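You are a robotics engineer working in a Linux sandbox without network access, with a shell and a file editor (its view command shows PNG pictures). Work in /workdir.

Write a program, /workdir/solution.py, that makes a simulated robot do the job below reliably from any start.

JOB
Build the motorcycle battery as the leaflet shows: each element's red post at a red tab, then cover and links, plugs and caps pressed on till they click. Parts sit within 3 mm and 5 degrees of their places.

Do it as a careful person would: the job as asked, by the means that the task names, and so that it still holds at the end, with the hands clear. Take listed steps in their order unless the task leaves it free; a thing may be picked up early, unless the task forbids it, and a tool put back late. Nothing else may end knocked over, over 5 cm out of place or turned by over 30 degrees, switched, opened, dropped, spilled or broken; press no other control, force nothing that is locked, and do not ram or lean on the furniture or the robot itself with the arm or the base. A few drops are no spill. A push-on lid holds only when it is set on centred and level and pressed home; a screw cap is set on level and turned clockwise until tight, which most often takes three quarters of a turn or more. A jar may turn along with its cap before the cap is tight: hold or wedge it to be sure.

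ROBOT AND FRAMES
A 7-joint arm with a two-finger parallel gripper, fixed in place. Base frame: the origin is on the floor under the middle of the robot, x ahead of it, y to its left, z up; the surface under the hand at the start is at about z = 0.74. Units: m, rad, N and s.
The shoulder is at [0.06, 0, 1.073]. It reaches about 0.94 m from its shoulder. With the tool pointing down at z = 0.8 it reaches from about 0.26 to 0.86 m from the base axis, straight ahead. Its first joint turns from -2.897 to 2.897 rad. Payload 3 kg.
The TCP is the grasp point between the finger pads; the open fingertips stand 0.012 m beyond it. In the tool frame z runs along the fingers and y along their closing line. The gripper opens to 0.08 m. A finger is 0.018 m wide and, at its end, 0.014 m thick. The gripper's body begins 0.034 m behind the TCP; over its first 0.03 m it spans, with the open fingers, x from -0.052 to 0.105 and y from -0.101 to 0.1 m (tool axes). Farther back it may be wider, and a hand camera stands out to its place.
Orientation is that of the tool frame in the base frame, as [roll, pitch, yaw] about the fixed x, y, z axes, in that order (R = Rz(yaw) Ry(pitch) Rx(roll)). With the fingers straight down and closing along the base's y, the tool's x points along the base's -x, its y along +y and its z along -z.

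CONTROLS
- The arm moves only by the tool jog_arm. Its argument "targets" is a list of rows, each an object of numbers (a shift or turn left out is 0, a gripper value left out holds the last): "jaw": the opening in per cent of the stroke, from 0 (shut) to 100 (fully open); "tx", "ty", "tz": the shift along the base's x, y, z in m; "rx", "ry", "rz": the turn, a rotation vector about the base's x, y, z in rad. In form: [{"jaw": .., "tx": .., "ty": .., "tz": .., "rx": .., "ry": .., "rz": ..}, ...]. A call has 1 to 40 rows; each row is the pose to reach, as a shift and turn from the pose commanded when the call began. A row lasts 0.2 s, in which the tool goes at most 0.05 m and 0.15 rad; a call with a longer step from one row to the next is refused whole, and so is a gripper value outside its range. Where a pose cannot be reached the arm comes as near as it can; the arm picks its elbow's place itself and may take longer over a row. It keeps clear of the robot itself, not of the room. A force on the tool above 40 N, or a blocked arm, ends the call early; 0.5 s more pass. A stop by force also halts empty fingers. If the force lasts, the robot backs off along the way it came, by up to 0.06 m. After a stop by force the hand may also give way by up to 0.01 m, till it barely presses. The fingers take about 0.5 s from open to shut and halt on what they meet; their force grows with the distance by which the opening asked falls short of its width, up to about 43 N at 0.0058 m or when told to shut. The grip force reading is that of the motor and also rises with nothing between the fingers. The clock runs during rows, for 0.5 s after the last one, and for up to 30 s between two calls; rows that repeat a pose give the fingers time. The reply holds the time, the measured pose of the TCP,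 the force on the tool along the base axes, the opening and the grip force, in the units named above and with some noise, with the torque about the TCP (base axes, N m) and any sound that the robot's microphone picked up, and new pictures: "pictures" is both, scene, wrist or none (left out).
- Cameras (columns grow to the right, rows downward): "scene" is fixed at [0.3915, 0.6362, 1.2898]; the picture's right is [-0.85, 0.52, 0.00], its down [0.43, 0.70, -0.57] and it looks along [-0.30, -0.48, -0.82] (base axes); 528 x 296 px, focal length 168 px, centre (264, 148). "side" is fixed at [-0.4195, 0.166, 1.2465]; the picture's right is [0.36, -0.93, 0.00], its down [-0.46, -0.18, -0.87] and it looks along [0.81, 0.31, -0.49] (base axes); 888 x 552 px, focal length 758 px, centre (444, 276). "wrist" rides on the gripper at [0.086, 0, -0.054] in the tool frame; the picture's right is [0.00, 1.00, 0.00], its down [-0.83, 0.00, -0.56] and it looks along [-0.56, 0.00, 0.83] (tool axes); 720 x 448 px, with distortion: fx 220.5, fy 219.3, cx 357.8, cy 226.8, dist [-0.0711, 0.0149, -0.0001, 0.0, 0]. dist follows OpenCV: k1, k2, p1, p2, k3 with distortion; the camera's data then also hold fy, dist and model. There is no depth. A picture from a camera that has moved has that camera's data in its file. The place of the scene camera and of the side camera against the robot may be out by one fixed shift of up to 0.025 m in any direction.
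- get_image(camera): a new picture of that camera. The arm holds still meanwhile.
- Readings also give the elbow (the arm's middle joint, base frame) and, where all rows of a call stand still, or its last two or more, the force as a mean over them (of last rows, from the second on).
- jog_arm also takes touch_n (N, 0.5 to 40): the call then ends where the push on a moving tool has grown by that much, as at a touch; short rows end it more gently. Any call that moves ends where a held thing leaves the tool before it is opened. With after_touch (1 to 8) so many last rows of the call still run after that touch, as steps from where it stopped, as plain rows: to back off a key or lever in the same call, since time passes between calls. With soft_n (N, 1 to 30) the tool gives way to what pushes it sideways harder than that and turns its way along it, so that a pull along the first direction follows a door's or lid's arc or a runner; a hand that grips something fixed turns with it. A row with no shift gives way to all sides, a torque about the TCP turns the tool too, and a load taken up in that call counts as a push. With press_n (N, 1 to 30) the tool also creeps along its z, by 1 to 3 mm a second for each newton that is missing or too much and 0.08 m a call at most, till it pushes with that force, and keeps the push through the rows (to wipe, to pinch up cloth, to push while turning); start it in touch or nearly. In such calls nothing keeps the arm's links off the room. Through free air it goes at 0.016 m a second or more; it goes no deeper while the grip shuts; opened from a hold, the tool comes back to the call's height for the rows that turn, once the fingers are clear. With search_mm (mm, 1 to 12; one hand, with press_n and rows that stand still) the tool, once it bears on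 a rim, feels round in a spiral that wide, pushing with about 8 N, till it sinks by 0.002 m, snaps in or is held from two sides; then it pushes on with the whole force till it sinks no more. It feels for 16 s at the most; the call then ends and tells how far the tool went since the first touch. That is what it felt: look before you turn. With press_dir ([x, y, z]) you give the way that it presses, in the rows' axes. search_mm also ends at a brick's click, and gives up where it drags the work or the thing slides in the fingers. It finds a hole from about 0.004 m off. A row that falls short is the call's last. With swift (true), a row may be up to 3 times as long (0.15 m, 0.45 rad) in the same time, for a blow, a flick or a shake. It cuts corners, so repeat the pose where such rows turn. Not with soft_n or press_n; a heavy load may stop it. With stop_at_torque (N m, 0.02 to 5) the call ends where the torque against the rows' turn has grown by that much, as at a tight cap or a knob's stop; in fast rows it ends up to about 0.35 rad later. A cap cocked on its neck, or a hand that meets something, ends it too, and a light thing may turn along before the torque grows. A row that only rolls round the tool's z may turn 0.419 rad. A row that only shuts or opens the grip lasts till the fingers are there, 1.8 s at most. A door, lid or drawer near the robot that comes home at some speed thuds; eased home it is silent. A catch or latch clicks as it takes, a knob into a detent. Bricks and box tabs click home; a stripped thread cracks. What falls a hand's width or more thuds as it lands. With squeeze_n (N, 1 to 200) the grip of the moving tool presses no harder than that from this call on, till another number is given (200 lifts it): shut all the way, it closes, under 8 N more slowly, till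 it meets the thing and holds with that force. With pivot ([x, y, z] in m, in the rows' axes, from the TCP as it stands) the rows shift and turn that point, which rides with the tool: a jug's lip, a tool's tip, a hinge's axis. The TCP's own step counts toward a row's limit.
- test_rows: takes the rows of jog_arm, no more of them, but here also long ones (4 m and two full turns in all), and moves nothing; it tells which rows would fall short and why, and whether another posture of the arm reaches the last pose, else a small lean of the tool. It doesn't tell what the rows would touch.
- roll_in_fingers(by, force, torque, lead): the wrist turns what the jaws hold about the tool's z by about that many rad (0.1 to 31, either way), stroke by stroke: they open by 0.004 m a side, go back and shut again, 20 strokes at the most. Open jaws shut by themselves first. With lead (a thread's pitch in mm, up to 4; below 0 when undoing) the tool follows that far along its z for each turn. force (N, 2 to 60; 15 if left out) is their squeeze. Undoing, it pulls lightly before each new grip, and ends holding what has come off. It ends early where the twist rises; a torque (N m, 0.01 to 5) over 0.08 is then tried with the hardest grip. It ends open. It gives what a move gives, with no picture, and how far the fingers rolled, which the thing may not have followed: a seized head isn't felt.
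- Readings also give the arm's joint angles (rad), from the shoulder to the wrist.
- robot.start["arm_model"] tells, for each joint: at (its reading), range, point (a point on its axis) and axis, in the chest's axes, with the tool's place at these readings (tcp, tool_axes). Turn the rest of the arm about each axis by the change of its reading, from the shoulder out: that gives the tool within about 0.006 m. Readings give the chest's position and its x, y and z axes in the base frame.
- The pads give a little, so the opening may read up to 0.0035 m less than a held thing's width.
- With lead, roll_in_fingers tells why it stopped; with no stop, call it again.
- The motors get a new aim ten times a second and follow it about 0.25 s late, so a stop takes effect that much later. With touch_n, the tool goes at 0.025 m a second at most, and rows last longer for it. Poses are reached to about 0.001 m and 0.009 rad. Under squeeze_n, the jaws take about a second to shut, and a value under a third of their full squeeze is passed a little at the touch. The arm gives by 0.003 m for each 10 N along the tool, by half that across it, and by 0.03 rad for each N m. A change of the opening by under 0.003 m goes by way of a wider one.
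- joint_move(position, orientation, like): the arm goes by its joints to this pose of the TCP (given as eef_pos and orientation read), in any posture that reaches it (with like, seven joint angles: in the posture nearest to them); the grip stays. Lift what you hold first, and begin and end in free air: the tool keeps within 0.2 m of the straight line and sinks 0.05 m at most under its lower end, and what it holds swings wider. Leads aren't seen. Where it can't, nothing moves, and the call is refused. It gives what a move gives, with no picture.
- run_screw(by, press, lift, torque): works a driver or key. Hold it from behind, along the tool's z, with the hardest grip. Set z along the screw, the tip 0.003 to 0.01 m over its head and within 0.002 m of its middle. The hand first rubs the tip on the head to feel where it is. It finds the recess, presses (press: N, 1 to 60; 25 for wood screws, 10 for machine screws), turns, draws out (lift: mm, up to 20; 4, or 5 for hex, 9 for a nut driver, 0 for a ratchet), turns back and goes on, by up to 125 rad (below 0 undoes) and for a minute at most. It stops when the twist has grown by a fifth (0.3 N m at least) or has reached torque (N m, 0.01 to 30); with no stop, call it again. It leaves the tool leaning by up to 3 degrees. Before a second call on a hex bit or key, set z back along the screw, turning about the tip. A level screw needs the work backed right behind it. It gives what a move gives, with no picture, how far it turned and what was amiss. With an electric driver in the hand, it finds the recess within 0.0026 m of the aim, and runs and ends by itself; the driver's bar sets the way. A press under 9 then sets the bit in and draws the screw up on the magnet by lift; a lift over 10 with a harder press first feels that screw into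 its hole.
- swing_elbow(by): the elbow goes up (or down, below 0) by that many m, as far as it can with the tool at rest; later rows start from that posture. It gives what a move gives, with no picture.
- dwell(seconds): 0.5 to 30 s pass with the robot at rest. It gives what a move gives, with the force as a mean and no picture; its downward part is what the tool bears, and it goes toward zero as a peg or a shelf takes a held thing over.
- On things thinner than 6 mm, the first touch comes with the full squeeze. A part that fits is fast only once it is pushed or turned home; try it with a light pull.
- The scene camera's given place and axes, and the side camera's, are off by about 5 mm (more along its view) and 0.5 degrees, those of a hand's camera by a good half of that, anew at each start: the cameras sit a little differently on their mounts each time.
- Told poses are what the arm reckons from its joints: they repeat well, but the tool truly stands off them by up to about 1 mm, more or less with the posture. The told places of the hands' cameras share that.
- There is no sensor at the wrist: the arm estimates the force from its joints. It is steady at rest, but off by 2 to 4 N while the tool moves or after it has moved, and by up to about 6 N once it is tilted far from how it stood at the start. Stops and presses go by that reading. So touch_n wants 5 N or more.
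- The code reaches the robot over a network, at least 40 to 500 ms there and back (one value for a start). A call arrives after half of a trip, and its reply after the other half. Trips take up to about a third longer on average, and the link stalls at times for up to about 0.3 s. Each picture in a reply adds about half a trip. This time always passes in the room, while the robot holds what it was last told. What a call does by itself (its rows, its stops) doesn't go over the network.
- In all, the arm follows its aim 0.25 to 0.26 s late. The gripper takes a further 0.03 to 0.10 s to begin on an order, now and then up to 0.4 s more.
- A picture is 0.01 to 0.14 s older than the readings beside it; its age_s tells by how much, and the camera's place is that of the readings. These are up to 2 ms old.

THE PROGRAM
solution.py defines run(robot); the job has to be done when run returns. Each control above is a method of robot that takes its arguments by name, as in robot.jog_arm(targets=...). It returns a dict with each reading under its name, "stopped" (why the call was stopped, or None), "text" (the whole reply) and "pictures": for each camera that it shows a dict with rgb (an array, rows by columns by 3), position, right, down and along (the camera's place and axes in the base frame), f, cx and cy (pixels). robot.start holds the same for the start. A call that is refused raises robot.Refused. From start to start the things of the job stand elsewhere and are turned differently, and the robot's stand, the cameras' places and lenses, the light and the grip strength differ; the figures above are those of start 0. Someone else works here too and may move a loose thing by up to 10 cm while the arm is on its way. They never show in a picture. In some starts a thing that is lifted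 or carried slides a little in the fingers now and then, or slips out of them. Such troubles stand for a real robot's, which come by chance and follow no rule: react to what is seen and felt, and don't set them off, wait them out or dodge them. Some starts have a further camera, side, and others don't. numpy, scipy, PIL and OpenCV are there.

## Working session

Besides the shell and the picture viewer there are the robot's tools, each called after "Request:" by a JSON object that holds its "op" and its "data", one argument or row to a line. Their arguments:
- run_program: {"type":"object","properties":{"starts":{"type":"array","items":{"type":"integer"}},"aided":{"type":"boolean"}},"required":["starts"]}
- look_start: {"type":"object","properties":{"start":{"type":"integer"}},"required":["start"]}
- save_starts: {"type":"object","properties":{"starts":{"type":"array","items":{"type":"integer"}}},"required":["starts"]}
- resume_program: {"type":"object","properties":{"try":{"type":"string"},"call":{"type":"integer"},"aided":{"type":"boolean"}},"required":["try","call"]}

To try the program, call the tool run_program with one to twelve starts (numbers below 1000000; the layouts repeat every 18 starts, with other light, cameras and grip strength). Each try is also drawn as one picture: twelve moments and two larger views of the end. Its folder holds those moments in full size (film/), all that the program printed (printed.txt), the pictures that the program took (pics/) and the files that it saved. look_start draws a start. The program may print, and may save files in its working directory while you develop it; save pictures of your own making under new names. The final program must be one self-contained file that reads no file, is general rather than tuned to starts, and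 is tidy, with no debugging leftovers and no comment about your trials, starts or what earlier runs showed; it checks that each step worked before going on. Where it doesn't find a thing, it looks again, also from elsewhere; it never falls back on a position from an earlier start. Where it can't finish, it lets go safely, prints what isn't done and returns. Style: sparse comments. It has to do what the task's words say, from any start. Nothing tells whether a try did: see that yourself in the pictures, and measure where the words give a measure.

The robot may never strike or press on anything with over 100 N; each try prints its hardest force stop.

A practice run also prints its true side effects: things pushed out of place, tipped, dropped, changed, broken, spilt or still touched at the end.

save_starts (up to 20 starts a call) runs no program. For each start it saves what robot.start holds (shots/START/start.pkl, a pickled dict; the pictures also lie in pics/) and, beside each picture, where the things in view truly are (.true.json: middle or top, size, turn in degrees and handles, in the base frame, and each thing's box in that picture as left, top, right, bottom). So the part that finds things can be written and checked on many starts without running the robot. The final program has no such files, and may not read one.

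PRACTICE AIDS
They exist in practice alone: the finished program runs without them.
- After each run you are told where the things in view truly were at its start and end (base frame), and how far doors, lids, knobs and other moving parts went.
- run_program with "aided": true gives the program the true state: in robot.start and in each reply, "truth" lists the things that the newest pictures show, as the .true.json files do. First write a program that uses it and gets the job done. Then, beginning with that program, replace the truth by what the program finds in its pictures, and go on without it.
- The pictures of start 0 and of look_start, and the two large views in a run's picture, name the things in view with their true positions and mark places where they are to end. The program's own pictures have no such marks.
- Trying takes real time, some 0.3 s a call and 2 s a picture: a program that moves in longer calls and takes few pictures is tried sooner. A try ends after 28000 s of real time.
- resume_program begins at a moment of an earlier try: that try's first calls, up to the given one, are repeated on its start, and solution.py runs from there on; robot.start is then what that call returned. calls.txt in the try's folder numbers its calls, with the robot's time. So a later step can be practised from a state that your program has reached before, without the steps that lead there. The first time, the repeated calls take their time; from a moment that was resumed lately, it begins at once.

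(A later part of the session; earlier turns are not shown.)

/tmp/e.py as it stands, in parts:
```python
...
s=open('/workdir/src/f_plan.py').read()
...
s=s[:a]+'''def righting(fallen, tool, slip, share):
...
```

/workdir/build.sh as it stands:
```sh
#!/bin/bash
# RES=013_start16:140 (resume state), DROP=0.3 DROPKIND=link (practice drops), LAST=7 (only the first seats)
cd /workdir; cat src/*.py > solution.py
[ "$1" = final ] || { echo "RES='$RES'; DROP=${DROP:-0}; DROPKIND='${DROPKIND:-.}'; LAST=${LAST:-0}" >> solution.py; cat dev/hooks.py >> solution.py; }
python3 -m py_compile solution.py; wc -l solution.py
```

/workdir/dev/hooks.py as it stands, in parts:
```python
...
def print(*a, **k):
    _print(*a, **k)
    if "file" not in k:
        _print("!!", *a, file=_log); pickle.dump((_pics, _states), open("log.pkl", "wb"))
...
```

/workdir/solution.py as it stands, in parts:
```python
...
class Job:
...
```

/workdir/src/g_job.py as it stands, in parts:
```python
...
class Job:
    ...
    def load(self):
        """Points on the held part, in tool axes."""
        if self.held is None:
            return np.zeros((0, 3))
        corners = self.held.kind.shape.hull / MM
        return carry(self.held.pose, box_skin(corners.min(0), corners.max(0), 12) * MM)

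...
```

```bash
cd /workdir && RES=026_start43:370 ./build.sh && cat >> solution.py <<'EOF'
_res0 = Job.get_bearings
def _res1(s):
    _res0(s); s.arm.clicked -= 1
Job.get_bearings = _res1
EOF
tail -3 runs/026_start43/calls.txt; tail -4 runs/026_start43/trace.txt
```

```text
2265 solution.py
368 645.3 s jog_arm
369 646.7 s jog_arm
370 648.0 s jog_arm
   SEATED plug 5 sup1.00 [ 0.5  0.4  0.   0.   0.  -0. ]
!! the battery is built
370 t648/1248 3  [ 50.5  -0.1 250.2] h40 t4 w79.6 F [ 1.1  0.  -0.4]  
!! calls 370 real 1248 s cpu 74 mem 457
```

Request:
{"op": "resume_program", "data": {
  "try": "026_start43",
  "call": 370
}}

```text
start 43: the program ran to its end; ended at 759 s after 52 calls; force stops 0; side effects: none; picture: runs/027_start43/film.png
truly, at the start (base frame, m): cell element middle [0.304, 0.389, 0.801], turned -45.0 degrees; cell element middle [0.354, 0.339, 0.801], turned -45.0 degrees; cell element middle [0.403, 0.29, 0.801], turned -45.0 degrees; cell element middle [0.396, 0.481, 0.801], turned -45.0 degrees; cell element middle [0.445, 0.431, 0.801], turned -45.0 degrees; cell element middle [0.495, 0.382, 0.801], turned -45.0 degrees; motorcycle battery cover middle [0.905, 0.067, 0.753], turned -31.0 degrees; cell link middle [0.685, 0.039, 0.751], turned 119.0 degrees; cell link middle [0.69, -0.03, 0.751], turned 125.0 degrees; cell link middle [0.717, -0.097, 0.751], turned 3.0 degrees; cell link middle [0.801, -0.014, 0.751], turned 14.0 degrees; cell link middle [0.811, -0.129, 0.751], turned -31.0 degrees; push-in vent plug middle [0.506, 0.064, 0.753], turned 105.0 degrees; push-in vent plug middle [0.541, -0.014, 0.753], turned 131.0 degrees; push-in vent plug middle [0.575, 0.034, 0.758], turned -45.0 degrees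; push-in vent plug middle [0.606, 0.002, 0.758], turned -45.0 degrees
truly, at the end (base frame, m): cell element middle [0.54, 0.26, 0.808], turned -45.0 degrees; cell element middle [0.587, 0.214, 0.808], turned -45.0 degrees; cell element middle [0.609, 0.19, 0.808], turned 135.0 degrees; cell element middle [0.633, 0.167, 0.808], turned -45.0 degrees; cell element middle [0.564, 0.237, 0.808], turned 135.0 degrees; cell element middle [0.657, 0.144, 0.808], turned 135.0 degrees; motorcycle battery cover middle [0.599, 0.201, 0.852], turned -45.0 degrees; cell link middle [0.617, 0.221, 0.865], turned 135.0 degrees; cell link middle [0.604, 0.16, 0.865], turned -45.0 degrees; cell link middle [0.571, 0.266, 0.865], turned 135.0 degrees; cell link middle [0.664, 0.173, 0.865], turned 135.0 degrees; cell link middle [0.558, 0.207, 0.865], turned -45.0 degrees; push-in vent plug middle [0.634, 0.166, 0.87], turned 51.0 degrees; push-in vent plug middle [0.657, 0.143, 0.87], turned 136.0 degrees; push-in vent plug middle [0.611, 0.189, 0.87], turned 25.0 degrees; push-in vent plug middle [0.587, 0.213, 0.87], turned -145.0 degrees
stopped: a cap or plug has come loose
not done: the last check
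calls 52 real 1197 s cpu 3 mem 136
```

```bash
cd /workdir && cut -c1-150 runs/027_start43/trace.txt | head -24; ./build.sh final; grep -c "DEV HOOKS" solution.py; tail -12 solution.py; cp -r src backup/src_028; md5sum solution.py
```

```text
1 t652/835 14  [ 50.7   0.1 187.9] h90 t-0 w0.0 F [ 1.9  0.9 -0.2]  
2 t653/836 6  [ 49.6  -0.2 163.6] h90 t-0 w0.0 F [1.3 0.3 0.8]  
3 t657/844 19 {'touch_n': 8} [ 49.7  -0.4 155.6] h90 t-0 w0.0 F [ 1.2 -0.1  0.8] touch14 
4 t659/855 19 {'touch_n': 14} [ 49.7  -0.2 155.6] h90 t-0 w0.0 F [0.8 0.  1. ] touch8 
5 t662/876 19 {'touch_n': 22} [ 49.7  -0.1 155.6] h90 t-0 w0.0 F [-0.1  0.5  2.4] touch11 
6 t663/879 4  [ 49.4  -0.3 194.7] h90 t-0 w0.0 F [ 1.1 -0.2 -0.5]  
7 t665/881 5  [ 83.3  -0.  188.1] h-270 t0 w0.0 F [ 0.3 -0.5 -1.1]  
8 t667/882 6  [ 83.   -0.6 163.2] h-270 t0 w0.0 F [0.3 0.7 0.2]  
9 t670/892 19 {'touch_n': 8} [ 83.6  -0.7 155.6] h-270 t0 w0.0 F [-0.3 -0.2  0.1] touch13 
10 t672/905 19 {'touch_n': 14} [ 83.8  -0.7 155.6] h-270 t0 w0.0 F [ 0.4  0.  -0.3] touch8 
11 t675/923 19 {'touch_n': 22} [ 83.8  -0.7 155.6] h-270 t0 w0.0 F [0.  0.1 0.4] touch12 
12 t676/927 4  [ 83.4  -0.6 194.6] h-270 t0 w0.0 F [ 0.5 -0.5 -0.3]  
13 t678/928 6  [ 17.4  -0.3 187.5] h90 t0 w0.0 F [ 0.9  0.3 -0.5]  
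14 t680/930 6  [ 16.9   0.4 162.3] h-270 t-0 w0.0 F [ 0.8  0.5 -0.9]  
15 t681/931 2  [ 17.1  -0.5 162.6] h-270 t-0 w0.0 F [ 1.1  0.4 -0.7]  
16 t684/940 19 {'touch_n': 8} [ 17.3  -0.5 155.7] h-270 t-0 w0.0 F [ 0.3  0.4 -0.3] touch13 
17 t686/953 19 {'touch_n': 14} [ 17.4  -0.4 155.7] h-270 t-0 w0.0 F [0.  0.5 0.3] touch8 
18 t689/969 19 {'touch_n': 22} [ 17.5  -0.3 155.7] h-270 t-0 w0.0 F [-0.4  0.2  0. ] touch11 
19 t690/973 4  [ 17.   -0.5 194.9] h-270 t-0 w0.0 F [ 0.2  0.  -0.6]  
20 t692/975 6  [ 83.2 -23.7 184.5] h-270 t0 w0.0 F [1.4 0.5 0.2]  
21 t694/977 6  [ 82.4 -23.7 159.3] h90 t-0 w0.0 F [ 0.9  0.  -0.9]  
22 t695/978 2  [ 82.7 -25.1 159.2] h-270 t0 w0.0 F [ 1.  -0.1 -0.7]  
23 t696/979 2  [ 83.4 -23.8 159.2] h-270 t0 w0.0 F [ 1.4 -0.1 -0.6]  
24 t699/988 19 {'touch_n': 8} [ 83.4 -23.4 152.6] h90 t-0 w0.0 F [0.5 0.4 0.7] touch12 
2142 solution.py
0
            print(f"the hand could not be taken clear: {trouble}")


def run(robot):
    job, seats = Job(robot), leaflet_order()
    try:
        job.build(seats)
        print("the battery is built")
    except (Trouble, Stuck) as reason:
        print(f"stopped: {reason}")
        print("not done:", ", ".join(seat.name for seat in seats if seat not in job.filled) or "the last check")
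    job.withdraw()
567c6ec2661f8e720e864263c5f0d48c  solution.py
```

Request:
{"op": "run_program", "data": {
  "starts": [54,55,56,57,58,59,60,61,62,63,64,65]
}}

```text
start 54: the program ran to its end; ended at 698 s after 362 calls; force stops 0; side effects: none; picture: runs/028_start54/film.png
truly, at the start (base frame, m): cell element middle [-0.01, 0.44, 0.801], turned 0.0 degrees; cell element middle [0.06, 0.44, 0.801], turned 0.0 degrees; cell element middle [0.13, 0.44, 0.801], turned 0.0 degrees; cell element middle [-0.01, 0.57, 0.801], turned 0.0 degrees; cell element middle [0.06, 0.57, 0.801], turned 0.0 degrees; cell element middle [0.13, 0.57, 0.801], turned 0.0 degrees; motorcycle battery cover middle [0.604, 0.588, 0.753], turned 4.0 degrees; cell link middle [0.496, 0.442, 0.751], turned 105.0 degrees; cell link middle [0.549, 0.481, 0.751], turned 80.0 degrees; cell link middle [0.592, 0.464, 0.751], turned -92.0 degrees; cell link middle [0.689, 0.485, 0.751], turned -155.0 degrees; cell link middle [0.707, 0.384, 0.751], turned -133.0 degrees; push-in vent plug middle [0.228, 0.371, 0.753], turned -81.0 degrees; push-in vent plug middle [0.363, 0.334, 0.753], turned -79.0 degrees; push-in vent plug middle [0.423, 0.316, 0.753], turned 56.0 degrees; push-in vent plug middle [0.478, 0.38, 0.758], turned 0.0 degrees
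truly, at the end (base frame, m): cell element middle [0.315, 0.515, 0.808], turned 0.0 degrees; cell element middle [0.381, 0.515, 0.808], turned 0.0 degrees; cell element middle [0.346, 0.515, 0.808], turned 180.0 degrees; cell element middle [0.248, 0.515, 0.808], turned 0.0 degrees; cell element middle [0.281, 0.515, 0.808], turned 180.0 degrees; cell element middle [0.413, 0.515, 0.808], turned 180.0 degrees; motorcycle battery cover middle [0.331, 0.515, 0.852], turned 0.0 degrees; cell link middle [0.331, 0.541, 0.865], turned 180.0 degrees; cell link middle [0.298, 0.489, 0.865], turned -180.0 degrees; cell link middle [0.398, 0.541, 0.865], turned 0.0 degrees; cell link middle [0.364, 0.489, 0.865], turned 180.0 degrees; cell link middle [0.265, 0.542, 0.865], turned 0.0 degrees; push-in vent plug middle [0.381, 0.515, 0.87], turned -151.0 degrees; push-in vent plug middle [0.249, 0.515, 0.87], turned -90.0 degrees; push-in vent plug middle [0.282, 0.515, 0.87], turned 106.0 degrees; push-in vent plug middle [0.414, 0.515, 0.87], turned 0.0 degrees
cover: stopped in row 6: the held thing left the tool; the commanded pose is now the measured one
the battery is built

start 55: the program ran to its end; ended at 767 s after 394 calls; force stops 0; side effects: none; picture: runs/028_start55/film.png
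truly, at the start (base frame, m): cell element middle [0.269, 0.354, 0.801], turned -45.0 degrees; cell element middle [0.318, 0.304, 0.801], turned -45.0 degrees; cell element middle [0.368, 0.255, 0.801], turned -45.0 degrees; cell element middle [0.361, 0.445, 0.801], turned -45.0 degrees; cell element middle [0.41, 0.396, 0.801], turned -45.0 degrees; cell element middle [0.46, 0.346, 0.801], turned -45.0 degrees; motorcycle battery cover middle [0.822, 0.06, 0.753], turned -51.0 degrees; cell link middle [0.646, 0.038, 0.751], turned 44.0 degrees; cell link middle [0.673, -0.005, 0.751], turned 55.0 degrees; cell link middle [0.742, -0.052, 0.751], turned -107.0 degrees; cell link middle [0.667, -0.138, 0.751], turned 53.0 degrees; cell link middle [0.847, -0.162, 0.751], turned 124.0 degrees; push-in vent plug middle [0.435, 0.111, 0.753], turned -80.0 degrees; push-in vent plug middle [0.428, 0.016, 0.753], turned -158.0 degrees; push-in vent plug middle [0.558, 0.03, 0.749], turned -45.0 degrees; push-in vent plug middle [0.487, -0.016, 0.753], turned -118.0 degrees
truly, at the end (base frame, m): cell element middle [0.55, 0.179, 0.808], turned -45.0 degrees; cell element middle [0.597, 0.132, 0.808], turned -45.0 degrees; cell element middle [0.575, 0.154, 0.808], turned 135.0 degrees; cell element middle [0.504, 0.226, 0.808], turned -45.0 degrees; cell element middle [0.527, 0.201, 0.808], turned 135.0 degrees; cell element middle [0.621, 0.109, 0.808], turned 135.0 degrees; motorcycle battery cover middle [0.562, 0.166, 0.852], turned -45.0 degrees; cell link middle [0.567, 0.124, 0.865], turned -45.0 degrees; cell link middle [0.521, 0.171, 0.865], turned -46.0 degrees; cell link middle [0.581, 0.185, 0.865], turned -45.0 degrees; cell link middle [0.534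, 0.231, 0.865], turned 135.0 degrees; cell link middle [0.628, 0.138, 0.865], turned -45.0 degrees; push-in vent plug middle [0.551, 0.178, 0.87], turned -134.0 degrees; push-in vent plug middle [0.574, 0.155, 0.87], turned -73.0 degrees; push-in vent plug middle [0.597, 0.131, 0.87], turned -10.0 degrees; push-in vent plug middle [0.621, 0.108, 0.87], turned -123.0 degrees
the battery is built

start 56: the program ran to its end; ended at 822 s after 417 calls; force stops 0; side effects: none; picture: runs/028_start56/film.png
truly, at the start (base frame, m): cell element middle [0.269, 0.354, 0.801], turned -45.0 degrees; cell element middle [0.318, 0.304, 0.801], turned -45.0 degrees; cell element middle [0.368, 0.255, 0.801], turned -45.0 degrees; cell element middle [0.361, 0.445, 0.801], turned -45.0 degrees; cell element middle [0.41, 0.396, 0.801], turned -45.0 degrees; cell element middle [0.46, 0.346, 0.801], turned -45.0 degrees; motorcycle battery cover middle [0.849, 0.041, 0.753], turned -66.0 degrees; cell link middle [0.65, 0.01, 0.751], turned -154.0 degrees; cell link middle [0.704, -0.006, 0.751], turned 45.0 degrees; cell link middle [0.721, -0.058, 0.751], turned -106.0 degrees; cell link middle [0.741, -0.113, 0.751], turned 45.0 degrees; cell link middle [0.753, -0.179, 0.751], turned 94.0 degrees; push-in vent plug middle [0.399, 0.053, 0.753], turned 166.0 degrees; push-in vent plug middle [0.458, 0.016, 0.753], turned 55.0 degrees; push-in vent plug middle [0.485, -0.024, 0.753], turned -64.0 degrees; push-in vent plug middle [0.574, 0.012, 0.749], turned 135.0 degrees
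truly, at the end (base frame, m): cell element middle [0.551, 0.179, 0.808], turned -45.0 degrees; cell element middle [0.597, 0.132, 0.808], turned -45.0 degrees; cell element middle [0.574, 0.155, 0.808], turned 135.0 degrees; cell element middle [0.504, 0.225, 0.808], turned -45.0 degrees; cell element middle [0.527, 0.201, 0.808], turned 135.0 degrees; cell element middle [0.62, 0.108, 0.808], turned 134.0 degrees; motorcycle battery cover middle [0.562, 0.166, 0.852], turned -45.0 degrees; cell link middle [0.567, 0.125, 0.865], turned -44.0 degrees; cell link middle [0.581, 0.185, 0.865], turned 135.0 degrees; cell link middle [0.627, 0.138, 0.865], turned -45.0 degrees; cell link middle [0.521, 0.171, 0.865], turned 136.0 degrees; cell link middle [0.534, 0.231, 0.865], turned 136.0 degrees; push-in vent plug middle [0.574, 0.154, 0.87], turned -108.0 degrees; push-in vent plug middle [0.551, 0.178, 0.87], turned -9.0 degrees; push-in vent plug middle [0.527, 0.201, 0.87], turned -48.0 degrees; push-in vent plug middle [0.597, 0.131, 0.87], turned 25.0 degrees
link 3-4: the fingers didn't close on the link as they should
the battery is built

start 57: the program ran to its end; ended at 1038 s after 491 calls; force stops 0; side effects: none; picture: runs/028_start57/film.png
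truly, at the start (base frame, m): cell element middle [-0.01, 0.49, 0.801], turned 0.0 degrees; cell element middle [0.06, 0.49, 0.801], turned 0.0 degrees; cell element middle [0.13, 0.49, 0.801], turned 0.0 degrees; cell element middle [-0.01, 0.62, 0.801], turned 0.0 degrees; cell element middle [0.06, 0.62, 0.801], turned 0.0 degrees; cell element middle [0.13, 0.62, 0.801], turned 0.0 degrees; motorcycle battery cover middle [0.579, 0.663, 0.753], turned 2.0 degrees; cell link middle [0.499, 0.518, 0.751], turned -167.0 degrees; cell link middle [0.569, 0.53, 0.751], turned 80.0 degrees; cell link middle [0.63, 0.506, 0.751], turned -94.0 degrees; cell link middle [0.702, 0.408, 0.751], turned -101.0 degrees; cell link middle [0.703, 0.509, 0.751], turned -108.0 degrees; push-in vent plug middle [0.303, 0.363, 0.753], turned 163.0 degrees; push-in vent plug middle [0.351, 0.374, 0.753], turned -93.0 degrees; push-in vent plug middle [0.429, 0.377, 0.753], turned -101.0 degrees; push-in vent plug middle [0.478, 0.43, 0.758], turned 0.0 degrees
truly, at the end (base frame, m): cell element middle [0.248, 0.565, 0.808], turned 0.0 degrees; cell element middle [0.281, 0.565, 0.808], turned 180.0 degrees; cell element middle [0.346, 0.565, 0.808], turned -180.0 degrees; cell element middle [0.313, 0.566, 0.808], turned 0.0 degrees; cell element middle [0.379, 0.565, 0.808], turned 0.0 degrees; cell element middle [0.413, 0.565, 0.808], turned 180.0 degrees; motorcycle battery cover middle [0.331, 0.565, 0.852], turned 0.0 degrees; cell link middle [0.33, 0.591, 0.865], turned 180.0 degrees; cell link middle [0.363, 0.539, 0.865], turned -179.0 degrees; cell link middle [0.396, 0.591, 0.865], turned 1.0 degrees; cell link middle [0.265, 0.591, 0.865], turned 0.0 degrees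; cell link middle [0.298, 0.539, 0.865], turned 1.0 degrees; push-in vent plug middle [0.314, 0.565, 0.87], turned 63.0 degrees; push-in vent plug middle [0.281, 0.564, 0.87], turned -12.0 degrees; push-in vent plug middle [0.248, 0.564, 0.87], turned -111.0 degrees; push-in vent plug middle [0.347, 0.565, 0.87], turned 0.0 degrees
link 1-2: stopped in row 6: the held thing left the tool; the commanded pose is now the measured one
link 5-6: the fingers didn't close on the link as they should
link 4-5: stopped in row 13: the held thing left the tool; the commanded pose is now the measured one
the battery is built

start 58: the program ran to its end; ended at 1317 s after 538 calls; force stops 0; side effects: bat link4 on the floor; bat red cap on the floor; picture: runs/028_start58/film.png
truly, at the start (base frame, m): cell element middle [0.375, 0.46, 0.801], turned -45.0 degrees; cell element middle [0.424, 0.41, 0.801], turned -45.0 degrees; cell element middle [0.474, 0.361, 0.801], turned -45.0 degrees; cell element middle [0.467, 0.552, 0.801], turned -45.0 degrees; cell element middle [0.516, 0.502, 0.801], turned -45.0 degrees; cell element middle [0.566, 0.453, 0.801], turned -45.0 degrees; motorcycle battery cover middle [0.919, 0.134, 0.753], turned -45.0 degrees; cell link middle [0.749, 0.111, 0.751], turned -12.0 degrees; cell link middle [0.803, 0.089, 0.751], turned 45.0 degrees; cell link middle [0.826, 0.033, 0.751], turned 45.0 degrees; cell link middle [0.868, -0.054, 0.751], turned 32.0 degrees; cell link middle [0.916, -0.086, 0.751], turned -66.0 degrees; push-in vent plug middle [0.6, 0.193, 0.753], turned 17.0 degrees; push-in vent plug middle [0.558, 0.113, 0.753], turned 172.0 degrees; push-in vent plug middle [0.645, 0.104, 0.758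], turned -45.0 degrees; push-in vent plug middle [0.677, 0.072, 0.758], turned -45.0 degrees
truly, at the end (base frame, m): cell element middle [0.656, 0.285, 0.808], turned -45.0 degrees; cell element middle [0.703, 0.238, 0.808], turned -45.0 degrees; cell element middle [0.726, 0.214, 0.808], turned 135.0 degrees; cell element middle [0.609, 0.332, 0.808], turned -45.0 degrees; cell element middle [0.634, 0.307, 0.808], turned 135.0 degrees; cell element middle [0.679, 0.26, 0.808], turned 135.0 degrees; motorcycle battery cover middle [0.668, 0.272, 0.852], turned -45.0 degrees; cell link middle [0.734, 0.244, 0.865], turned -45.0 degrees; cell link middle [0.687, 0.291, 0.865], turned 134.0 degrees; cell link middle [0.64, 0.338, 0.865], turned 135.0 degrees; cell link middle [0.627, 0.278, 0.865], turned 135.0 degrees; cell link middle [1.706, -0.5, 0.011], turned 92.0 degrees; push-in vent plug middle [0.6, 0.193, 0.753], turned 17.0 degrees; push-in vent plug middle [0.558, 0.113, 0.753], turned 172.0 degrees; push-in vent plug middle [0.645, 0.104, 0.758], turned -45.0 degrees; push-in vent plug middle [0.677, 0.072, 0.758], turned -45.0 degrees
link 1-2: the fingers didn't close on the link as they should
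link 3-4: stopped in row 12: the held thing left the tool; the commanded pose is now the measured one
link 2-3: stopped in row 1: the held thing left the tool; the commanded pose is now the measured one
link 4-5: the fingers didn't close on the link as they should
link 4-5: stopped in row 23: the held thing left the tool; the commanded pose is now the measured one
stopped: no link was found
not done: link 4-5, red cap, blue cap, plug 1, plug 6, plug 2, plug 3, plug 4, plug 5

start 59: the program ran to its end; ended at 729 s after 359 calls; force stops 0; side effects: none; picture: runs/028_start59/film.png
truly, at the start (base frame, m): cell element middle [-0.01, 0.44, 0.801], turned 0.0 degrees; cell element middle [0.06, 0.44, 0.801], turned 0.0 degrees; cell element middle [0.13, 0.44, 0.801], turned 0.0 degrees; cell element middle [-0.01, 0.57, 0.801], turned 0.0 degrees; cell element middle [0.06, 0.57, 0.801], turned 0.0 degrees; cell element middle [0.13, 0.57, 0.801], turned 0.0 degrees; motorcycle battery cover middle [0.601, 0.594, 0.753], turned 3.0 degrees; cell link middle [0.488, 0.478, 0.751], turned 75.0 degrees; cell link middle [0.554, 0.456, 0.751], turned 94.0 degrees; cell link middle [0.607, 0.451, 0.751], turned -43.0 degrees; cell link middle [0.665, 0.47, 0.751], turned 112.0 degrees; cell link middle [0.759, 0.485, 0.751], turned 92.0 degrees; push-in vent plug middle [0.342, 0.38, 0.758], turned 0.0 degrees; push-in vent plug middle [0.405, 0.347, 0.753], turned -65.0 degrees; push-in vent plug middle [0.442, 0.425, 0.753], turned -45.0 degrees; push-in vent plug middle [0.502, 0.424, 0.753], turned -153.0 degrees
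truly, at the end (base frame, m): cell element middle [0.313, 0.515, 0.808], turned 0.0 degrees; cell element middle [0.38, 0.515, 0.808], turned 0.0 degrees; cell element middle [0.346, 0.516, 0.808], turned -180.0 degrees; cell element middle [0.247, 0.515, 0.808], turned 0.0 degrees; cell element middle [0.281, 0.515, 0.808], turned 180.0 degrees; cell element middle [0.413, 0.515, 0.808], turned 180.0 degrees; motorcycle battery cover middle [0.33, 0.515, 0.852], turned 0.0 degrees; cell link middle [0.297, 0.488, 0.865], turned 0.0 degrees; cell link middle [0.33, 0.541, 0.865], turned 180.0 degrees; cell link middle [0.264, 0.541, 0.865], turned 0.0 degrees; cell link middle [0.396, 0.541, 0.865], turned -180.0 degrees; cell link middle [0.363, 0.489, 0.865], turned -180.0 degrees; push-in vent plug middle [0.248, 0.515, 0.87], turned -40.0 degrees; push-in vent plug middle [0.281, 0.515, 0.87], turned -35.0 degrees; push-in vent plug middle [0.38, 0.515, 0.87], turned -105.0 degrees; push-in vent plug middle [0.347, 0.515, 0.87], turned -113.0 degrees
the battery is built

start 60: the program ran to its end; ended at 1852 s after 757 calls; force stops 0; side effects: none; picture: runs/028_start60/film.png
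truly, at the start (base frame, m): cell element middle [-0.01, 0.49, 0.801], turned 0.0 degrees; cell element middle [0.06, 0.49, 0.801], turned 0.0 degrees; cell element middle [0.13, 0.49, 0.801], turned 0.0 degrees; cell element middle [-0.01, 0.62, 0.801], turned 0.0 degrees; cell element middle [0.06, 0.62, 0.801], turned 0.0 degrees; cell element middle [0.13, 0.62, 0.801], turned 0.0 degrees; motorcycle battery cover middle [0.612, 0.665, 0.753], turned -8.0 degrees; cell link middle [0.496, 0.536, 0.751], turned 95.0 degrees; cell link middle [0.552, 0.489, 0.751], turned -23.0 degrees; cell link middle [0.634, 0.54, 0.751], turned -36.0 degrees; cell link middle [0.7, 0.438, 0.751], turned 104.0 degrees; cell link middle [0.735, 0.524, 0.751], turned 54.0 degrees; push-in vent plug middle [0.291, 0.379, 0.753], turned -160.0 degrees; push-in vent plug middle [0.386, 0.398, 0.753], turned -26.0 degrees; push-in vent plug middle [0.377, 0.341, 0.753], turned -167.0 degrees; push-in vent plug middle [0.432, 0.368, 0.753], turned -135.0 degrees
truly, at the end (base frame, m): cell element middle [0.314, 0.565, 0.808], turned 0.0 degrees; cell element middle [0.246, 0.565, 0.808], turned 0.0 degrees; cell element middle [0.345, 0.565, 0.808], turned 180.0 degrees; cell element middle [0.378, 0.565, 0.808], turned 0.0 degrees; cell element middle [0.281, 0.565, 0.808], turned 180.0 degrees; cell element middle [0.413, 0.565, 0.808], turned 180.0 degrees; motorcycle battery cover middle [0.614, 0.674, 0.753], turned -8.0 degrees; cell link middle [0.496, 0.536, 0.751], turned 95.0 degrees; cell link middle [0.552, 0.489, 0.751], turned -23.0 degrees; cell link middle [0.634, 0.54, 0.751], turned -36.0 degrees; cell link middle [0.7, 0.438, 0.751], turned 104.0 degrees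; cell link middle [0.735, 0.524, 0.751], turned 54.0 degrees; push-in vent plug middle [0.291, 0.379, 0.753], turned -160.0 degrees; push-in vent plug middle [0.386, 0.398, 0.753], turned -26.0 degrees; push-in vent plug middle [0.377, 0.341, 0.753], turned -167.0 degrees; push-in vent plug middle [0.432, 0.368, 0.753], turned -135.0 degrees
cover: the cover could not be got into a good grip
cover: the cover could not be got into a good grip
cover: the cover could not be got into a good grip
cover: the cover could not be got into a good grip
cover: the cover could not be got into a good grip
cover: the cover could not be got into a good grip
cover: the cover could not be got into a good grip
cover: the cover could not be got into a good grip
stopped: cover could not be set in
not done: cover, link 1-2, link 3-4, link 5-6, link 2-3, link 4-5, red cap, blue cap, plug 1, plug 6, plug 2, plug 3, plug 4, plug 5

start 61: the program ran to its end; ended at 850 s after 372 calls; force stops 0; side effects: none; picture: runs/028_start61/film.png
truly, at the start (base frame, m): cell element middle [0.304, 0.389, 0.801], turned -45.0 degrees; cell element middle [0.354, 0.339, 0.801], turned -45.0 degrees; cell element middle [0.403, 0.29, 0.801], turned -45.0 degrees; cell element middle [0.396, 0.481, 0.801], turned -45.0 degrees; cell element middle [0.445, 0.431, 0.801], turned -45.0 degrees; cell element middle [0.495, 0.382, 0.801], turned -45.0 degrees; motorcycle battery cover middle [0.905, 0.067, 0.753], turned -31.0 degrees; cell link middle [0.685, 0.039, 0.751], turned 119.0 degrees; cell link middle [0.69, -0.03, 0.751], turned 125.0 degrees; cell link middle [0.717, -0.097, 0.751], turned 3.0 degrees; cell link middle [0.801, -0.014, 0.751], turned 14.0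 degrees; cell link middle [0.811, -0.129, 0.751], turned -31.0 degrees; push-in vent plug middle [0.506, 0.064, 0.753], turned 105.0 degrees; push-in vent plug middle [0.541, -0.014, 0.753], turned 131.0 degrees; push-in vent plug middle [0.575, 0.034, 0.758], turned -45.0 degrees; push-in vent plug middle [0.606, 0.002, 0.758], turned -45.0 degrees
truly, at the end (base frame, m): cell element middle [0.538, 0.26, 0.808], turned -45.0 degrees; cell element middle [0.632, 0.167, 0.808], turned -45.0 degrees; cell element middle [0.656, 0.144, 0.808], turned 135.0 degrees; cell element middle [0.586, 0.213, 0.808], turned -45.0 degrees; cell element middle [0.563, 0.236, 0.808], turned 135.0 degrees; cell element middle [0.609, 0.19, 0.808], turned 135.0 degrees; motorcycle battery cover middle [0.597, 0.202, 0.852], turned -45.0 degrees; cell link middle [0.616, 0.22, 0.865], turned 135.0 degrees; cell link middle [0.602, 0.161, 0.865], turned -45.0 degrees; cell link middle [0.569, 0.266, 0.865], turned 135.0 degrees; cell link middle [0.663, 0.174, 0.865], turned 135.0 degrees; cell link middle [0.556, 0.206, 0.865], turned -44.0 degrees; push-in vent plug middle [0.632, 0.167, 0.87], turned 20.0 degrees; push-in vent plug middle [0.656, 0.144, 0.87], turned 136.0 degrees; push-in vent plug middle [0.609, 0.19, 0.87], turned 25.0 degrees; push-in vent plug middle [0.585, 0.213, 0.87], turned -165.0 degrees
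the battery is built

start 62: the program ran to its end; ended at 744 s after 381 calls; force stops 0; side effects: none; picture: runs/028_start62/film.png
truly, at the start (base frame, m): cell element middle [0.304, 0.389, 0.801], turned -45.0 degrees; cell element middle [0.354, 0.339, 0.801], turned -45.0 degrees; cell element middle [0.403, 0.29, 0.801], turned -45.0 degrees; cell element middle [0.396, 0.481, 0.801], turned -45.0 degrees; cell element middle [0.445, 0.431, 0.801], turned -45.0 degrees; cell element middle [0.495, 0.382, 0.801], turned -45.0 degrees; motorcycle battery cover middle [0.909, 0.125, 0.753], turned -78.0 degrees; cell link middle [0.702, 0.082, 0.751], turned -83.0 degrees; cell link middle [0.776, 0.06, 0.751], turned -27.0 degrees; cell link middle [0.741, -0.009, 0.751], turned 32.0 degrees; cell link middle [0.771, -0.156, 0.751], turned -112.0 degrees; cell link middle [0.872, -0.057, 0.751], turned 148.0 degrees; push-in vent plug middle [0.542, 0.13, 0.753], turned 32.0 degrees; push-in vent plug middle [0.474, 0.051, 0.753], turned -60.0 degrees; push-in vent plug middle [0.677, 0.034, 0.753], turned -141.0 degrees; push-in vent plug middle [0.525, -0.001, 0.753], turned 24.0 degrees
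truly, at the end (base frame, m): cell element middle [0.539, 0.26, 0.808], turned -45.0 degrees; cell element middle [0.632, 0.167, 0.808], turned -45.0 degrees; cell element middle [0.657, 0.142, 0.808], turned 135.0 degrees; cell element middle [0.585, 0.213, 0.808], turned -45.0 degrees; cell element middle [0.564, 0.236, 0.808], turned 135.0 degrees; cell element middle [0.609, 0.191, 0.808], turned 135.0 degrees; motorcycle battery cover middle [0.597, 0.201, 0.852], turned -45.0 degrees; cell link middle [0.602, 0.16, 0.865], turned -45.0 degrees; cell link middle [0.615, 0.22, 0.865], turned -45.0 degrees; cell link middle [0.663, 0.173, 0.865], turned 135.0 degrees; cell link middle [0.57, 0.267, 0.865], turned -45.0 degrees; cell link middle [0.556, 0.206, 0.865], turned 134.0 degrees; push-in vent plug middle [0.632, 0.166, 0.87], turned -23.0 degrees; push-in vent plug middle [0.539, 0.26, 0.87], turned -76.0 degrees; push-in vent plug middle [0.586, 0.213, 0.87], turned 134.0 degrees; push-in vent plug middle [0.656, 0.143, 0.87], turned 19.0 degrees
the battery is built

start 63: the program ran to its end; ended at 703 s after 382 calls; force stops 0; side effects: none; picture: runs/028_start63/film.png
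truly, at the start (base frame, m): cell element middle [-0.01, 0.44, 0.801], turned 0.0 degrees; cell element middle [0.06, 0.44, 0.801], turned 0.0 degrees; cell element middle [0.13, 0.44, 0.801], turned 0.0 degrees; cell element middle [-0.01, 0.57, 0.801], turned 0.0 degrees; cell element middle [0.06, 0.57, 0.801], turned 0.0 degrees; cell element middle [0.13, 0.57, 0.801], turned 0.0 degrees; motorcycle battery cover middle [0.644, 0.635, 0.753], turned 3.0 degrees; cell link middle [0.501, 0.485, 0.751], turned 133.0 degrees; cell link middle [0.567, 0.466, 0.751], turned 102.0 degrees; cell link middle [0.493, 0.589, 0.751], turned 74.0 degrees; cell link middle [0.661, 0.5, 0.751], turned 35.0 degrees; cell link middle [0.683, 0.452, 0.751], turned 7.0 degrees; push-in vent plug middle [0.342, 0.407, 0.753], turned -164.0 degrees; push-in vent plug middle [0.305, 0.316, 0.753], turned -16.0 degrees; push-in vent plug middle [0.378, 0.317, 0.753], turned 112.0 degrees; push-in vent plug middle [0.478, 0.38, 0.758], turned 0.0 degrees
truly, at the end (base frame, m): cell element middle [0.247, 0.516, 0.808], turned 0.0 degrees; cell element middle [0.282, 0.515, 0.808], turned -180.0 degrees; cell element middle [0.346, 0.516, 0.808], turned -180.0 degrees; cell element middle [0.313, 0.516, 0.808], turned 0.0 degrees; cell element middle [0.379, 0.515, 0.808], turned 0.0 degrees; cell element middle [0.413, 0.514, 0.808], turned 180.0 degrees; motorcycle battery cover middle [0.331, 0.514, 0.852], turned 0.0 degrees; cell link middle [0.364, 0.488, 0.865], turned 180.0 degrees; cell link middle [0.265, 0.541, 0.865], turned -180.0 degrees; cell link middle [0.298, 0.488, 0.865], turned -179.0 degrees; cell link middle [0.397, 0.541, 0.865], turned -180.0 degrees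; cell link middle [0.331, 0.541, 0.865], turned 0.0 degrees; push-in vent plug middle [0.38, 0.514, 0.87], turned 146.0 degrees; push-in vent plug middle [0.248, 0.514, 0.87], turned -26.0 degrees; push-in vent plug middle [0.413, 0.514, 0.87], turned 113.0 degrees; push-in vent plug middle [0.281, 0.514, 0.87], turned 30.0 degrees
link 1-2: the fingers didn't close on the link as they should
the battery is built

start 64: the program ran to its end; ended at 842 s after 400 calls; force stops 0; side effects: none; picture: runs/028_start64/film.png
truly, at the start (base frame, m): cell element middle [-0.01, 0.49, 0.801], turned 0.0 degrees; cell element middle [0.06, 0.49, 0.801], turned 0.0 degrees; cell element middle [0.13, 0.49, 0.801], turned 0.0 degrees; cell element middle [-0.01, 0.62, 0.801], turned 0.0 degrees; cell element middle [0.06, 0.62, 0.801], turned 0.0 degrees; cell element middle [0.13, 0.62, 0.801], turned 0.0 degrees; motorcycle battery cover middle [0.605, 0.645, 0.753], turned 0.0 degrees; cell link middle [0.52, 0.529, 0.751], turned 36.0 degrees; cell link middle [0.587, 0.517, 0.751], turned 28.0 degrees; cell link middle [0.613, 0.565, 0.751], turned -170.0 degrees; cell link middle [0.612, 0.391, 0.751], turned 15.0 degrees; cell link middle [0.751, 0.498, 0.751], turned 123.0 degrees; push-in vent plug middle [0.308, 0.476, 0.753], turned -28.0 degrees; push-in vent plug middle [0.289, 0.429, 0.753], turned -157.0 degrees; push-in vent plug middle [0.43, 0.365, 0.753], turned -161.0 degrees; push-in vent plug middle [0.521, 0.461, 0.753], turned -59.0 degrees
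truly, at the end (base frame, m): cell element middle [0.313, 0.566, 0.808], turned 0.0 degrees; cell element middle [0.248, 0.566, 0.808], turned 0.0 degrees; cell element middle [0.413, 0.566, 0.808], turned -180.0 degrees; cell element middle [0.379, 0.566, 0.808], turned 0.0 degrees; cell element middle [0.282, 0.566, 0.808], turned 180.0 degrees; cell element middle [0.346, 0.565, 0.808], turned -180.0 degrees; motorcycle battery cover middle [0.33, 0.566, 0.852], turned 0.0 degrees; cell link middle [0.298, 0.54, 0.865], turned -180.0 degrees; cell link middle [0.33, 0.592, 0.865], turned -180.0 degrees; cell link middle [0.396, 0.592, 0.865], turned 180.0 degrees; cell link middle [0.265, 0.592, 0.865], turned -1.0 degrees; cell link middle [0.363, 0.54, 0.865], turned 179.0 degrees; push-in vent plug middle [0.38, 0.566, 0.87], turned 81.0 degrees; push-in vent plug middle [0.281, 0.566, 0.87], turned -127.0 degrees; push-in vent plug middle [0.248, 0.566, 0.87], turned 178.0 degrees; push-in vent plug middle [0.413, 0.566, 0.87], turned -39.0 degrees
cover: the fingers didn't close on the cover as they should
the battery is built

start 65: the program ran to its end; ended at 1728 s after 721 calls; force stops 0; side effects: none; picture: runs/028_start65/film.png
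truly, at the start (base frame, m): cell element middle [0.04, 0.49, 0.801], turned 0.0 degrees; cell element middle [0.11, 0.49, 0.801], turned 0.0 degrees; cell element middle [0.18, 0.49, 0.801], turned 0.0 degrees; cell element middle [0.04, 0.62, 0.801], turned 0.0 degrees; cell element middle [0.11, 0.62, 0.801], turned 0.0 degrees; cell element middle [0.18, 0.62, 0.801], turned 0.0 degrees; motorcycle battery cover middle [0.655, 0.657, 0.753], turned 6.0 degrees; cell link middle [0.548, 0.547, 0.751], turned 99.0 degrees; cell link middle [0.603, 0.547, 0.751], turned 84.0 degrees; cell link middle [0.626, 0.473, 0.751], turned 107.0 degrees; cell link middle [0.718, 0.415, 0.751], turned -112.0 degrees; cell link middle [0.794, 0.419, 0.751], turned 55.0 degrees; push-in vent plug middle [0.335, 0.437, 0.753], turned 173.0 degrees; push-in vent plug middle [0.416, 0.458, 0.753], turned -170.0 degrees; push-in vent plug middle [0.458, 0.367, 0.753], turned 102.0 degrees; push-in vent plug middle [0.536, 0.382, 0.753], turned 34.0 degrees
truly, at the end (base frame, m): cell element middle [0.297, 0.565, 0.808], turned 0.0 degrees; cell element middle [0.331, 0.565, 0.808], turned 180.0 degrees; cell element middle [0.397, 0.565, 0.808], turned 180.0 degrees; cell element middle [0.363, 0.565, 0.808], turned 0.0 degrees; cell element middle [0.429, 0.565, 0.808], turned 0.0 degrees; cell element middle [0.462, 0.564, 0.808], turned -180.0 degrees; motorcycle battery cover middle [0.38, 0.565, 0.852], turned 0.0 degrees; cell link middle [0.347, 0.539, 0.865], turned 180.0 degrees; cell link middle [0.38, 0.591, 0.865], turned 180.0 degrees; cell link middle [0.314, 0.591, 0.865], turned -180.0 degrees; cell link middle [0.446, 0.591, 0.865], turned 0.0 degrees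; cell link middle [0.881, 0.417, 0.751], turned 46.0 degrees; push-in vent plug middle [0.335, 0.437, 0.753], turned 173.0 degrees; push-in vent plug middle [0.416, 0.458, 0.753], turned -170.0 degrees; push-in vent plug middle [0.458, 0.367, 0.753], turned 102.0 degrees; push-in vent plug middle [0.536, 0.382, 0.753], turned 34.0 degrees
element 4: stopped in row 6: the held thing left the tool; the commanded pose is now the measured one
link 2-3: the fingers didn't close on the link as they should
link 4-5: no way was found to take the link
link 4-5: no way was found to take the link
link 4-5: no way was found to take the link
link 4-5: no way was found to take the link
link 4-5: no way was found to take the link
link 4-5: no way was found to take the link
link 4-5: no way was found to take the link
link 4-5: no way was found to take the link
stopped: link 4-5 could not be set in
not done: link 4-5, red cap, blue cap, plug 1, plug 6, plug 2, plug 3, plug 4, plug 5
```

```bash
cd /workdir; ls runs/028_start58 runs/028_start58/pics | head -30; ls runs/028_start58/pics | wc -l; cat runs/028_start58/printed.txt; head -3 runs/028_start58/calls.txt; cat runs/028_start58/pics/$(ls runs/028_start58/pics | grep json | sed -n 10p)
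```

```text
runs/028_start58:
calls.txt
film
film.png
pics
printed.txt
solution.py

runs/028_start58/pics:
000_scene.json
000_scene.png
000_side.json
000_side.png
000_wrist.json
000_wrist.png
001_wrist.json
001_wrist.png
003_wrist.json
003_wrist.png
005_wrist.json
005_wrist.png
006_wrist.json
006_wrist.png
008_wrist.json
008_wrist.png
011_wrist.json
011_wrist.png
014_wrist.json
014_wrist.png
017_wrist.json
284
link 1-2: the fingers didn't close on the link as they should
link 3-4: stopped in row 12: the held thing left the tool; the commanded pose is now the measured one
link 2-3: stopped in row 1: the held thing left the tool; the commanded pose is now the measured one
link 4-5: the fingers didn't close on the link as they should
link 4-5: stopped in row 23: the held thing left the tool; the commanded pose is now the measured one
stopped: no link was found
not done: link 4-5, red cap, blue cap, plug 1, plug 6, plug 2, plug 3, plug 4, plug 5
1 1.5 s jog_arm
2 2.3 s test_rows
3 6.1 s jog_arm
{"position": [0.4458, 0.2344, 0.9709], "right": [-0.7034, 0.7107, -0.0051], "down": [0.7011, 0.6952, 0.159], "along": [0.1165, 0.1082, -0.9873], "f": 220.5, "cx": 357.8, "cy": 226.8, "fy": 219.3, "dist": [-0.0711, 0.0149, -0.0001, 0.0, 0], "model": "radial", "age_s": 0.033}
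```

View /workdir/runs/028_start58/film.png

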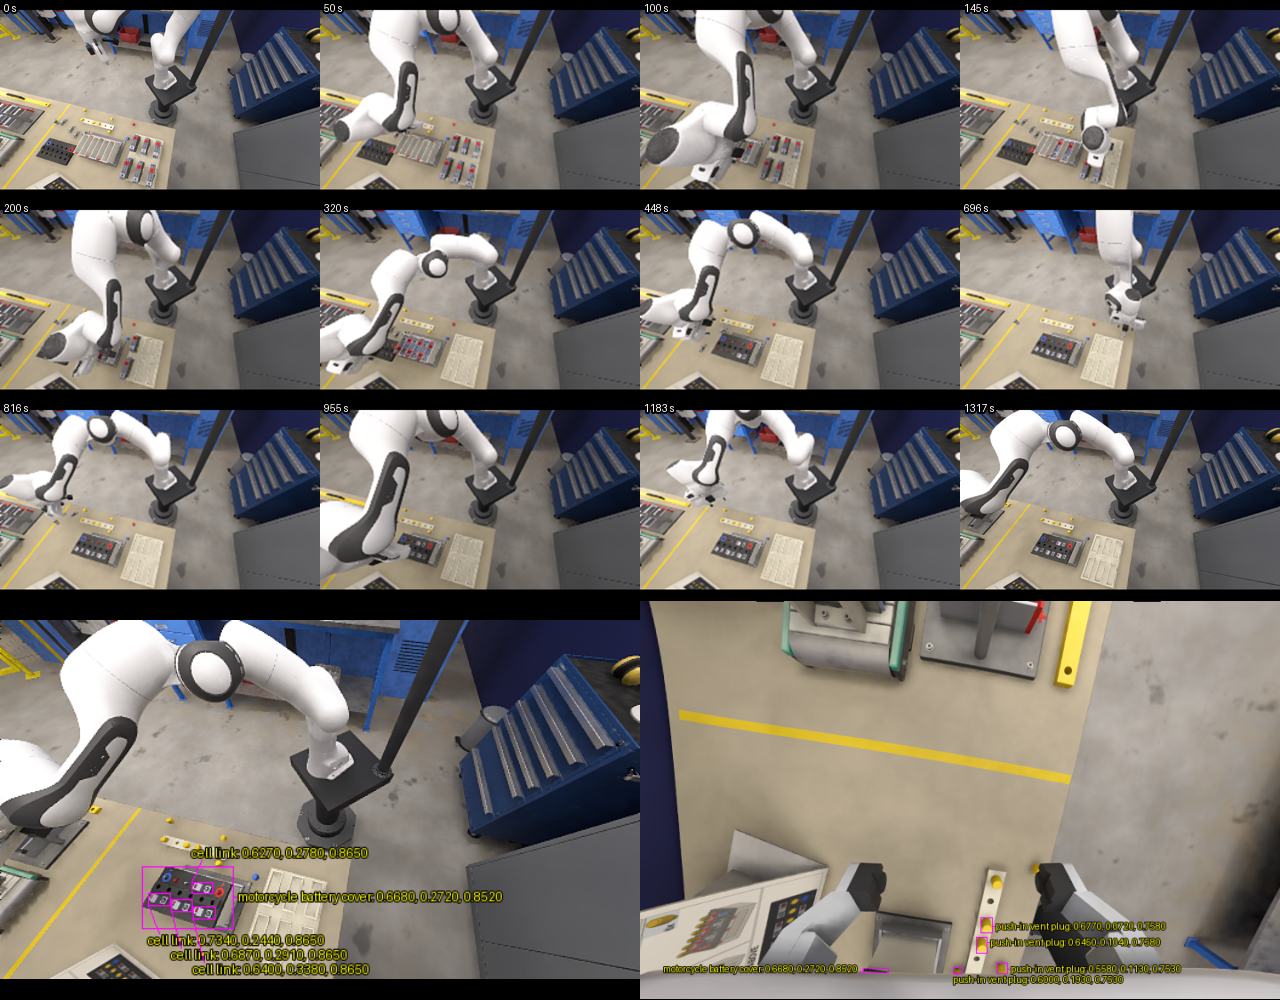

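```bash
cd /workdir && cat > dev/poses.py <<'EOF'
import sys, json, glob, os, numpy as np, cv2
run=sys.argv[1]; a,b=int(sys.argv[2]),int(sys.argv[3])
times={int(l.split()[0]):l.split()[1] for l in open(f'runs/{run}/calls.txt')}
ims=[]
for f in sorted(glob.glob(f'runs/{run}/pics/*_wrist.json')):
    n=int(os.path.basename(f).split('_')[0])
    if a<=n<=b:
        j=json.load(open(f)); R=np.array([j['right'],j['down'],j['along']]).T
        y=R[:,0]; x=-0.83*R[:,1]-0.56*R[:,2]; z=-0.56*R[:,1]+0.83*R[:,2]
        tcp=np.array(j['position'])-0.086*x+0.054*z
        print(n,times.get(n),(tcp*1000).round(),'z',z.round(2))
        im=cv2.imread(f.replace('.json','.png')); cv2.putText(im,str(n),(10,40),0,1.3,(0,0,255),3); ims.append(im)
if len(sys.argv)>4:
    c=int(sys.argv[5]) if len(sys.argv)>5 else 4
    ims=[cv2.resize(i,(1600//c,996//c),interpolation=cv2.INTER_AREA) for i in ims]
    while len(ims)%c: ims.append(ims[0]*0)
    cv2.imwrite(sys.argv[4],np.vstack([np.hstack(ims[i:i+c]) for i in range(0,len(ims),c)]))
EOF
python3 dev/poses.py 028_start58 300 540
```

```text
300 732.2 [785. -68. 845.] z [-0.  0. -1.]
307 752.7 [736. 242. 910.] z [ 0.  0. -1.]
313 768.5 [736. 242. 964.] z [-0. -0. -1.]
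316 775.8 [760.  75. 837.] z [ 0.01  0.34 -0.94]
319 782.0 [755.  72. 894.] z [-0.18 -0.18 -0.97]
337 816.0 [268. 382. 833.] z [ 0.19  0.18 -0.97]
340 820.3 [324. 392. 834.] z [-0.26  0.07 -0.97]
342 824.1 [302. 434. 834.] z [-0.07 -0.25 -0.97]
347 839.4 [293. 404. 837.] z [ 0.01  0.43 -0.9 ]
351 852.7 [305. 419. 894.] z [-0.3  -0.3  -0.91]
361 877.2 [799. -77. 817.] z [ 0.03 -0.57 -0.82]
369 904.5 [ 776. -106.  896.] z [-0.06 -0.06 -1.  ]
372 912.2 [797. -83. 845.] z [ 0.01 -0.   -1.  ]
381 936.3 [797. -83. 946.] z [ 0.01 -0.   -1.  ]
384 947.1 [792. -87. 886.] z [-0.13 -0.22 -0.97]
387 954.7 [797. -83. 846.] z [ 0.01 -0.   -1.  ]
395 974.1 [629. 277. 909.] z [-0.01  0.   -1.  ]
400 986.6 [629. 275. 965.] z [ 0.01 -0.01 -1.  ]
404 995.3 [913. -89. 837.] z [ 0.42  0.   -0.91]
414 1019.9 [ 844. -125.  865.] z [ 0.23  0.13 -0.97]
416 1024.6 [ 917. -100.  844.] z [ 0.41  0.11 -0.91]
418 1029.7 [ 917. -100.  844.] z [ 0.42  0.1  -0.9 ]
420 1032.3 [918. -76. 827.] z [ 0.41 -0.11 -0.91]
426 1043.6 [937. -98. 838.] z [ 0.64  0.   -0.77]
436 1067.5 [318. 400. 885.] z [-0.3  -0.3  -0.91]
439 1076.0 [666. 268. 991.] z [-0.18 -0.18 -0.97]
442 1084.1 [486. 471. 886.] z [-0.3  -0.3  -0.91]
445 1092.6 [486. 273. 901.] z [-0.3  -0.3  -0.91]
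448 1100.0 [669. 441. 883.] z [-0.06 -0.06 -1.  ]
451 1108.0 [627. 131. 901.] z [-0.3  -0.3  -0.91]
454 1113.2 [806. 237. 934.] z [ 0.19  0.18 -0.97]
456 1117.2 [826. 110. 889.] z [ 0.08  0.05 -1.  ]
458 1121.6 [770. -36. 887.] z [-0.18 -0.18 -0.97]
460 1126.1 [841. -65. 864.] z [ 0.23  0.13 -0.97]
463 1131.4 [486. 470. 885.] z [-0.29 -0.29 -0.91]
467 1139.5 [486. 273. 901.] z [-0.3  -0.3  -0.91]
469 1145.1 [626. 131. 902.] z [-0.3  -0.29 -0.91]
471 1149.3 [770. -36. 886.] z [-0.18 -0.18 -0.97]
473 1153.9 [841. -64. 864.] z [ 0.23  0.13 -0.97]
476 1160.1 [826. 109. 889.] z [ 0.08  0.05 -1.  ]
479 1167.2 [665. 268. 991.] z [-0.18 -0.18 -0.97]
481 1172.3 [665. 268. 991.] z [-0.18 -0.18 -0.97]
483 1176.7 [626. 131. 900.] z [-0.3  -0.29 -0.91]
486 1184.8 [805. 238. 935.] z [ 0.19  0.18 -0.97]
488 1196.3 [670. 441. 883.] z [-0.06 -0.05 -1.  ]
492 1209.1 [485. 274. 902.] z [-0.3  -0.3  -0.91]
495 1217.7 [826. 110. 889.] z [ 0.08  0.04 -1.  ]
498 1224.2 [486. 471. 885.] z [-0.3  -0.3  -0.91]
501 1233.9 [770. -36. 886.] z [-0.18 -0.18 -0.97]
503 1236.3 [841. -64. 865.] z [ 0.23  0.13 -0.97]
506 1241.6 [493. 449. 885.] z [-0.38  0.18 -0.91]
509 1248.9 [491. 251. 909.] z [-0.38  0.18 -0.91]
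511 1252.3 [633. 108. 909.] z [-0.38  0.18 -0.91]
513 1255.2 [772. -28. 886.] z [-0.2   0.16 -0.97]
516 1261.4 [841.   7. 864.] z [ 0.24 -0.11 -0.97]
519 1268.5 [821. 147. 883.] z [ 0.09 -0.02 -1.  ]
522 1275.3 [666. 274. 992.] z [-0.23  0.11 -0.97]
524 1280.5 [667. 275. 992.] z [-0.23  0.11 -0.97]
526 1285.9 [632. 109. 909.] z [-0.38  0.18 -0.91]
529 1293.9 [785. 307. 936.] z [ 0.26 -0.05 -0.97]
531 1297.0 [639. 473. 902.] z [ 0.09 -0.02 -1.  ]
534 1305.1 [492. 251. 909.] z [-0.37  0.18 -0.91]
537 1314.4 [821. 147. 883.] z [ 0.09 -0.02 -1.  ]
540 None [669. -35. 851.] z [ 0.24 -0.11 -0.97]
```

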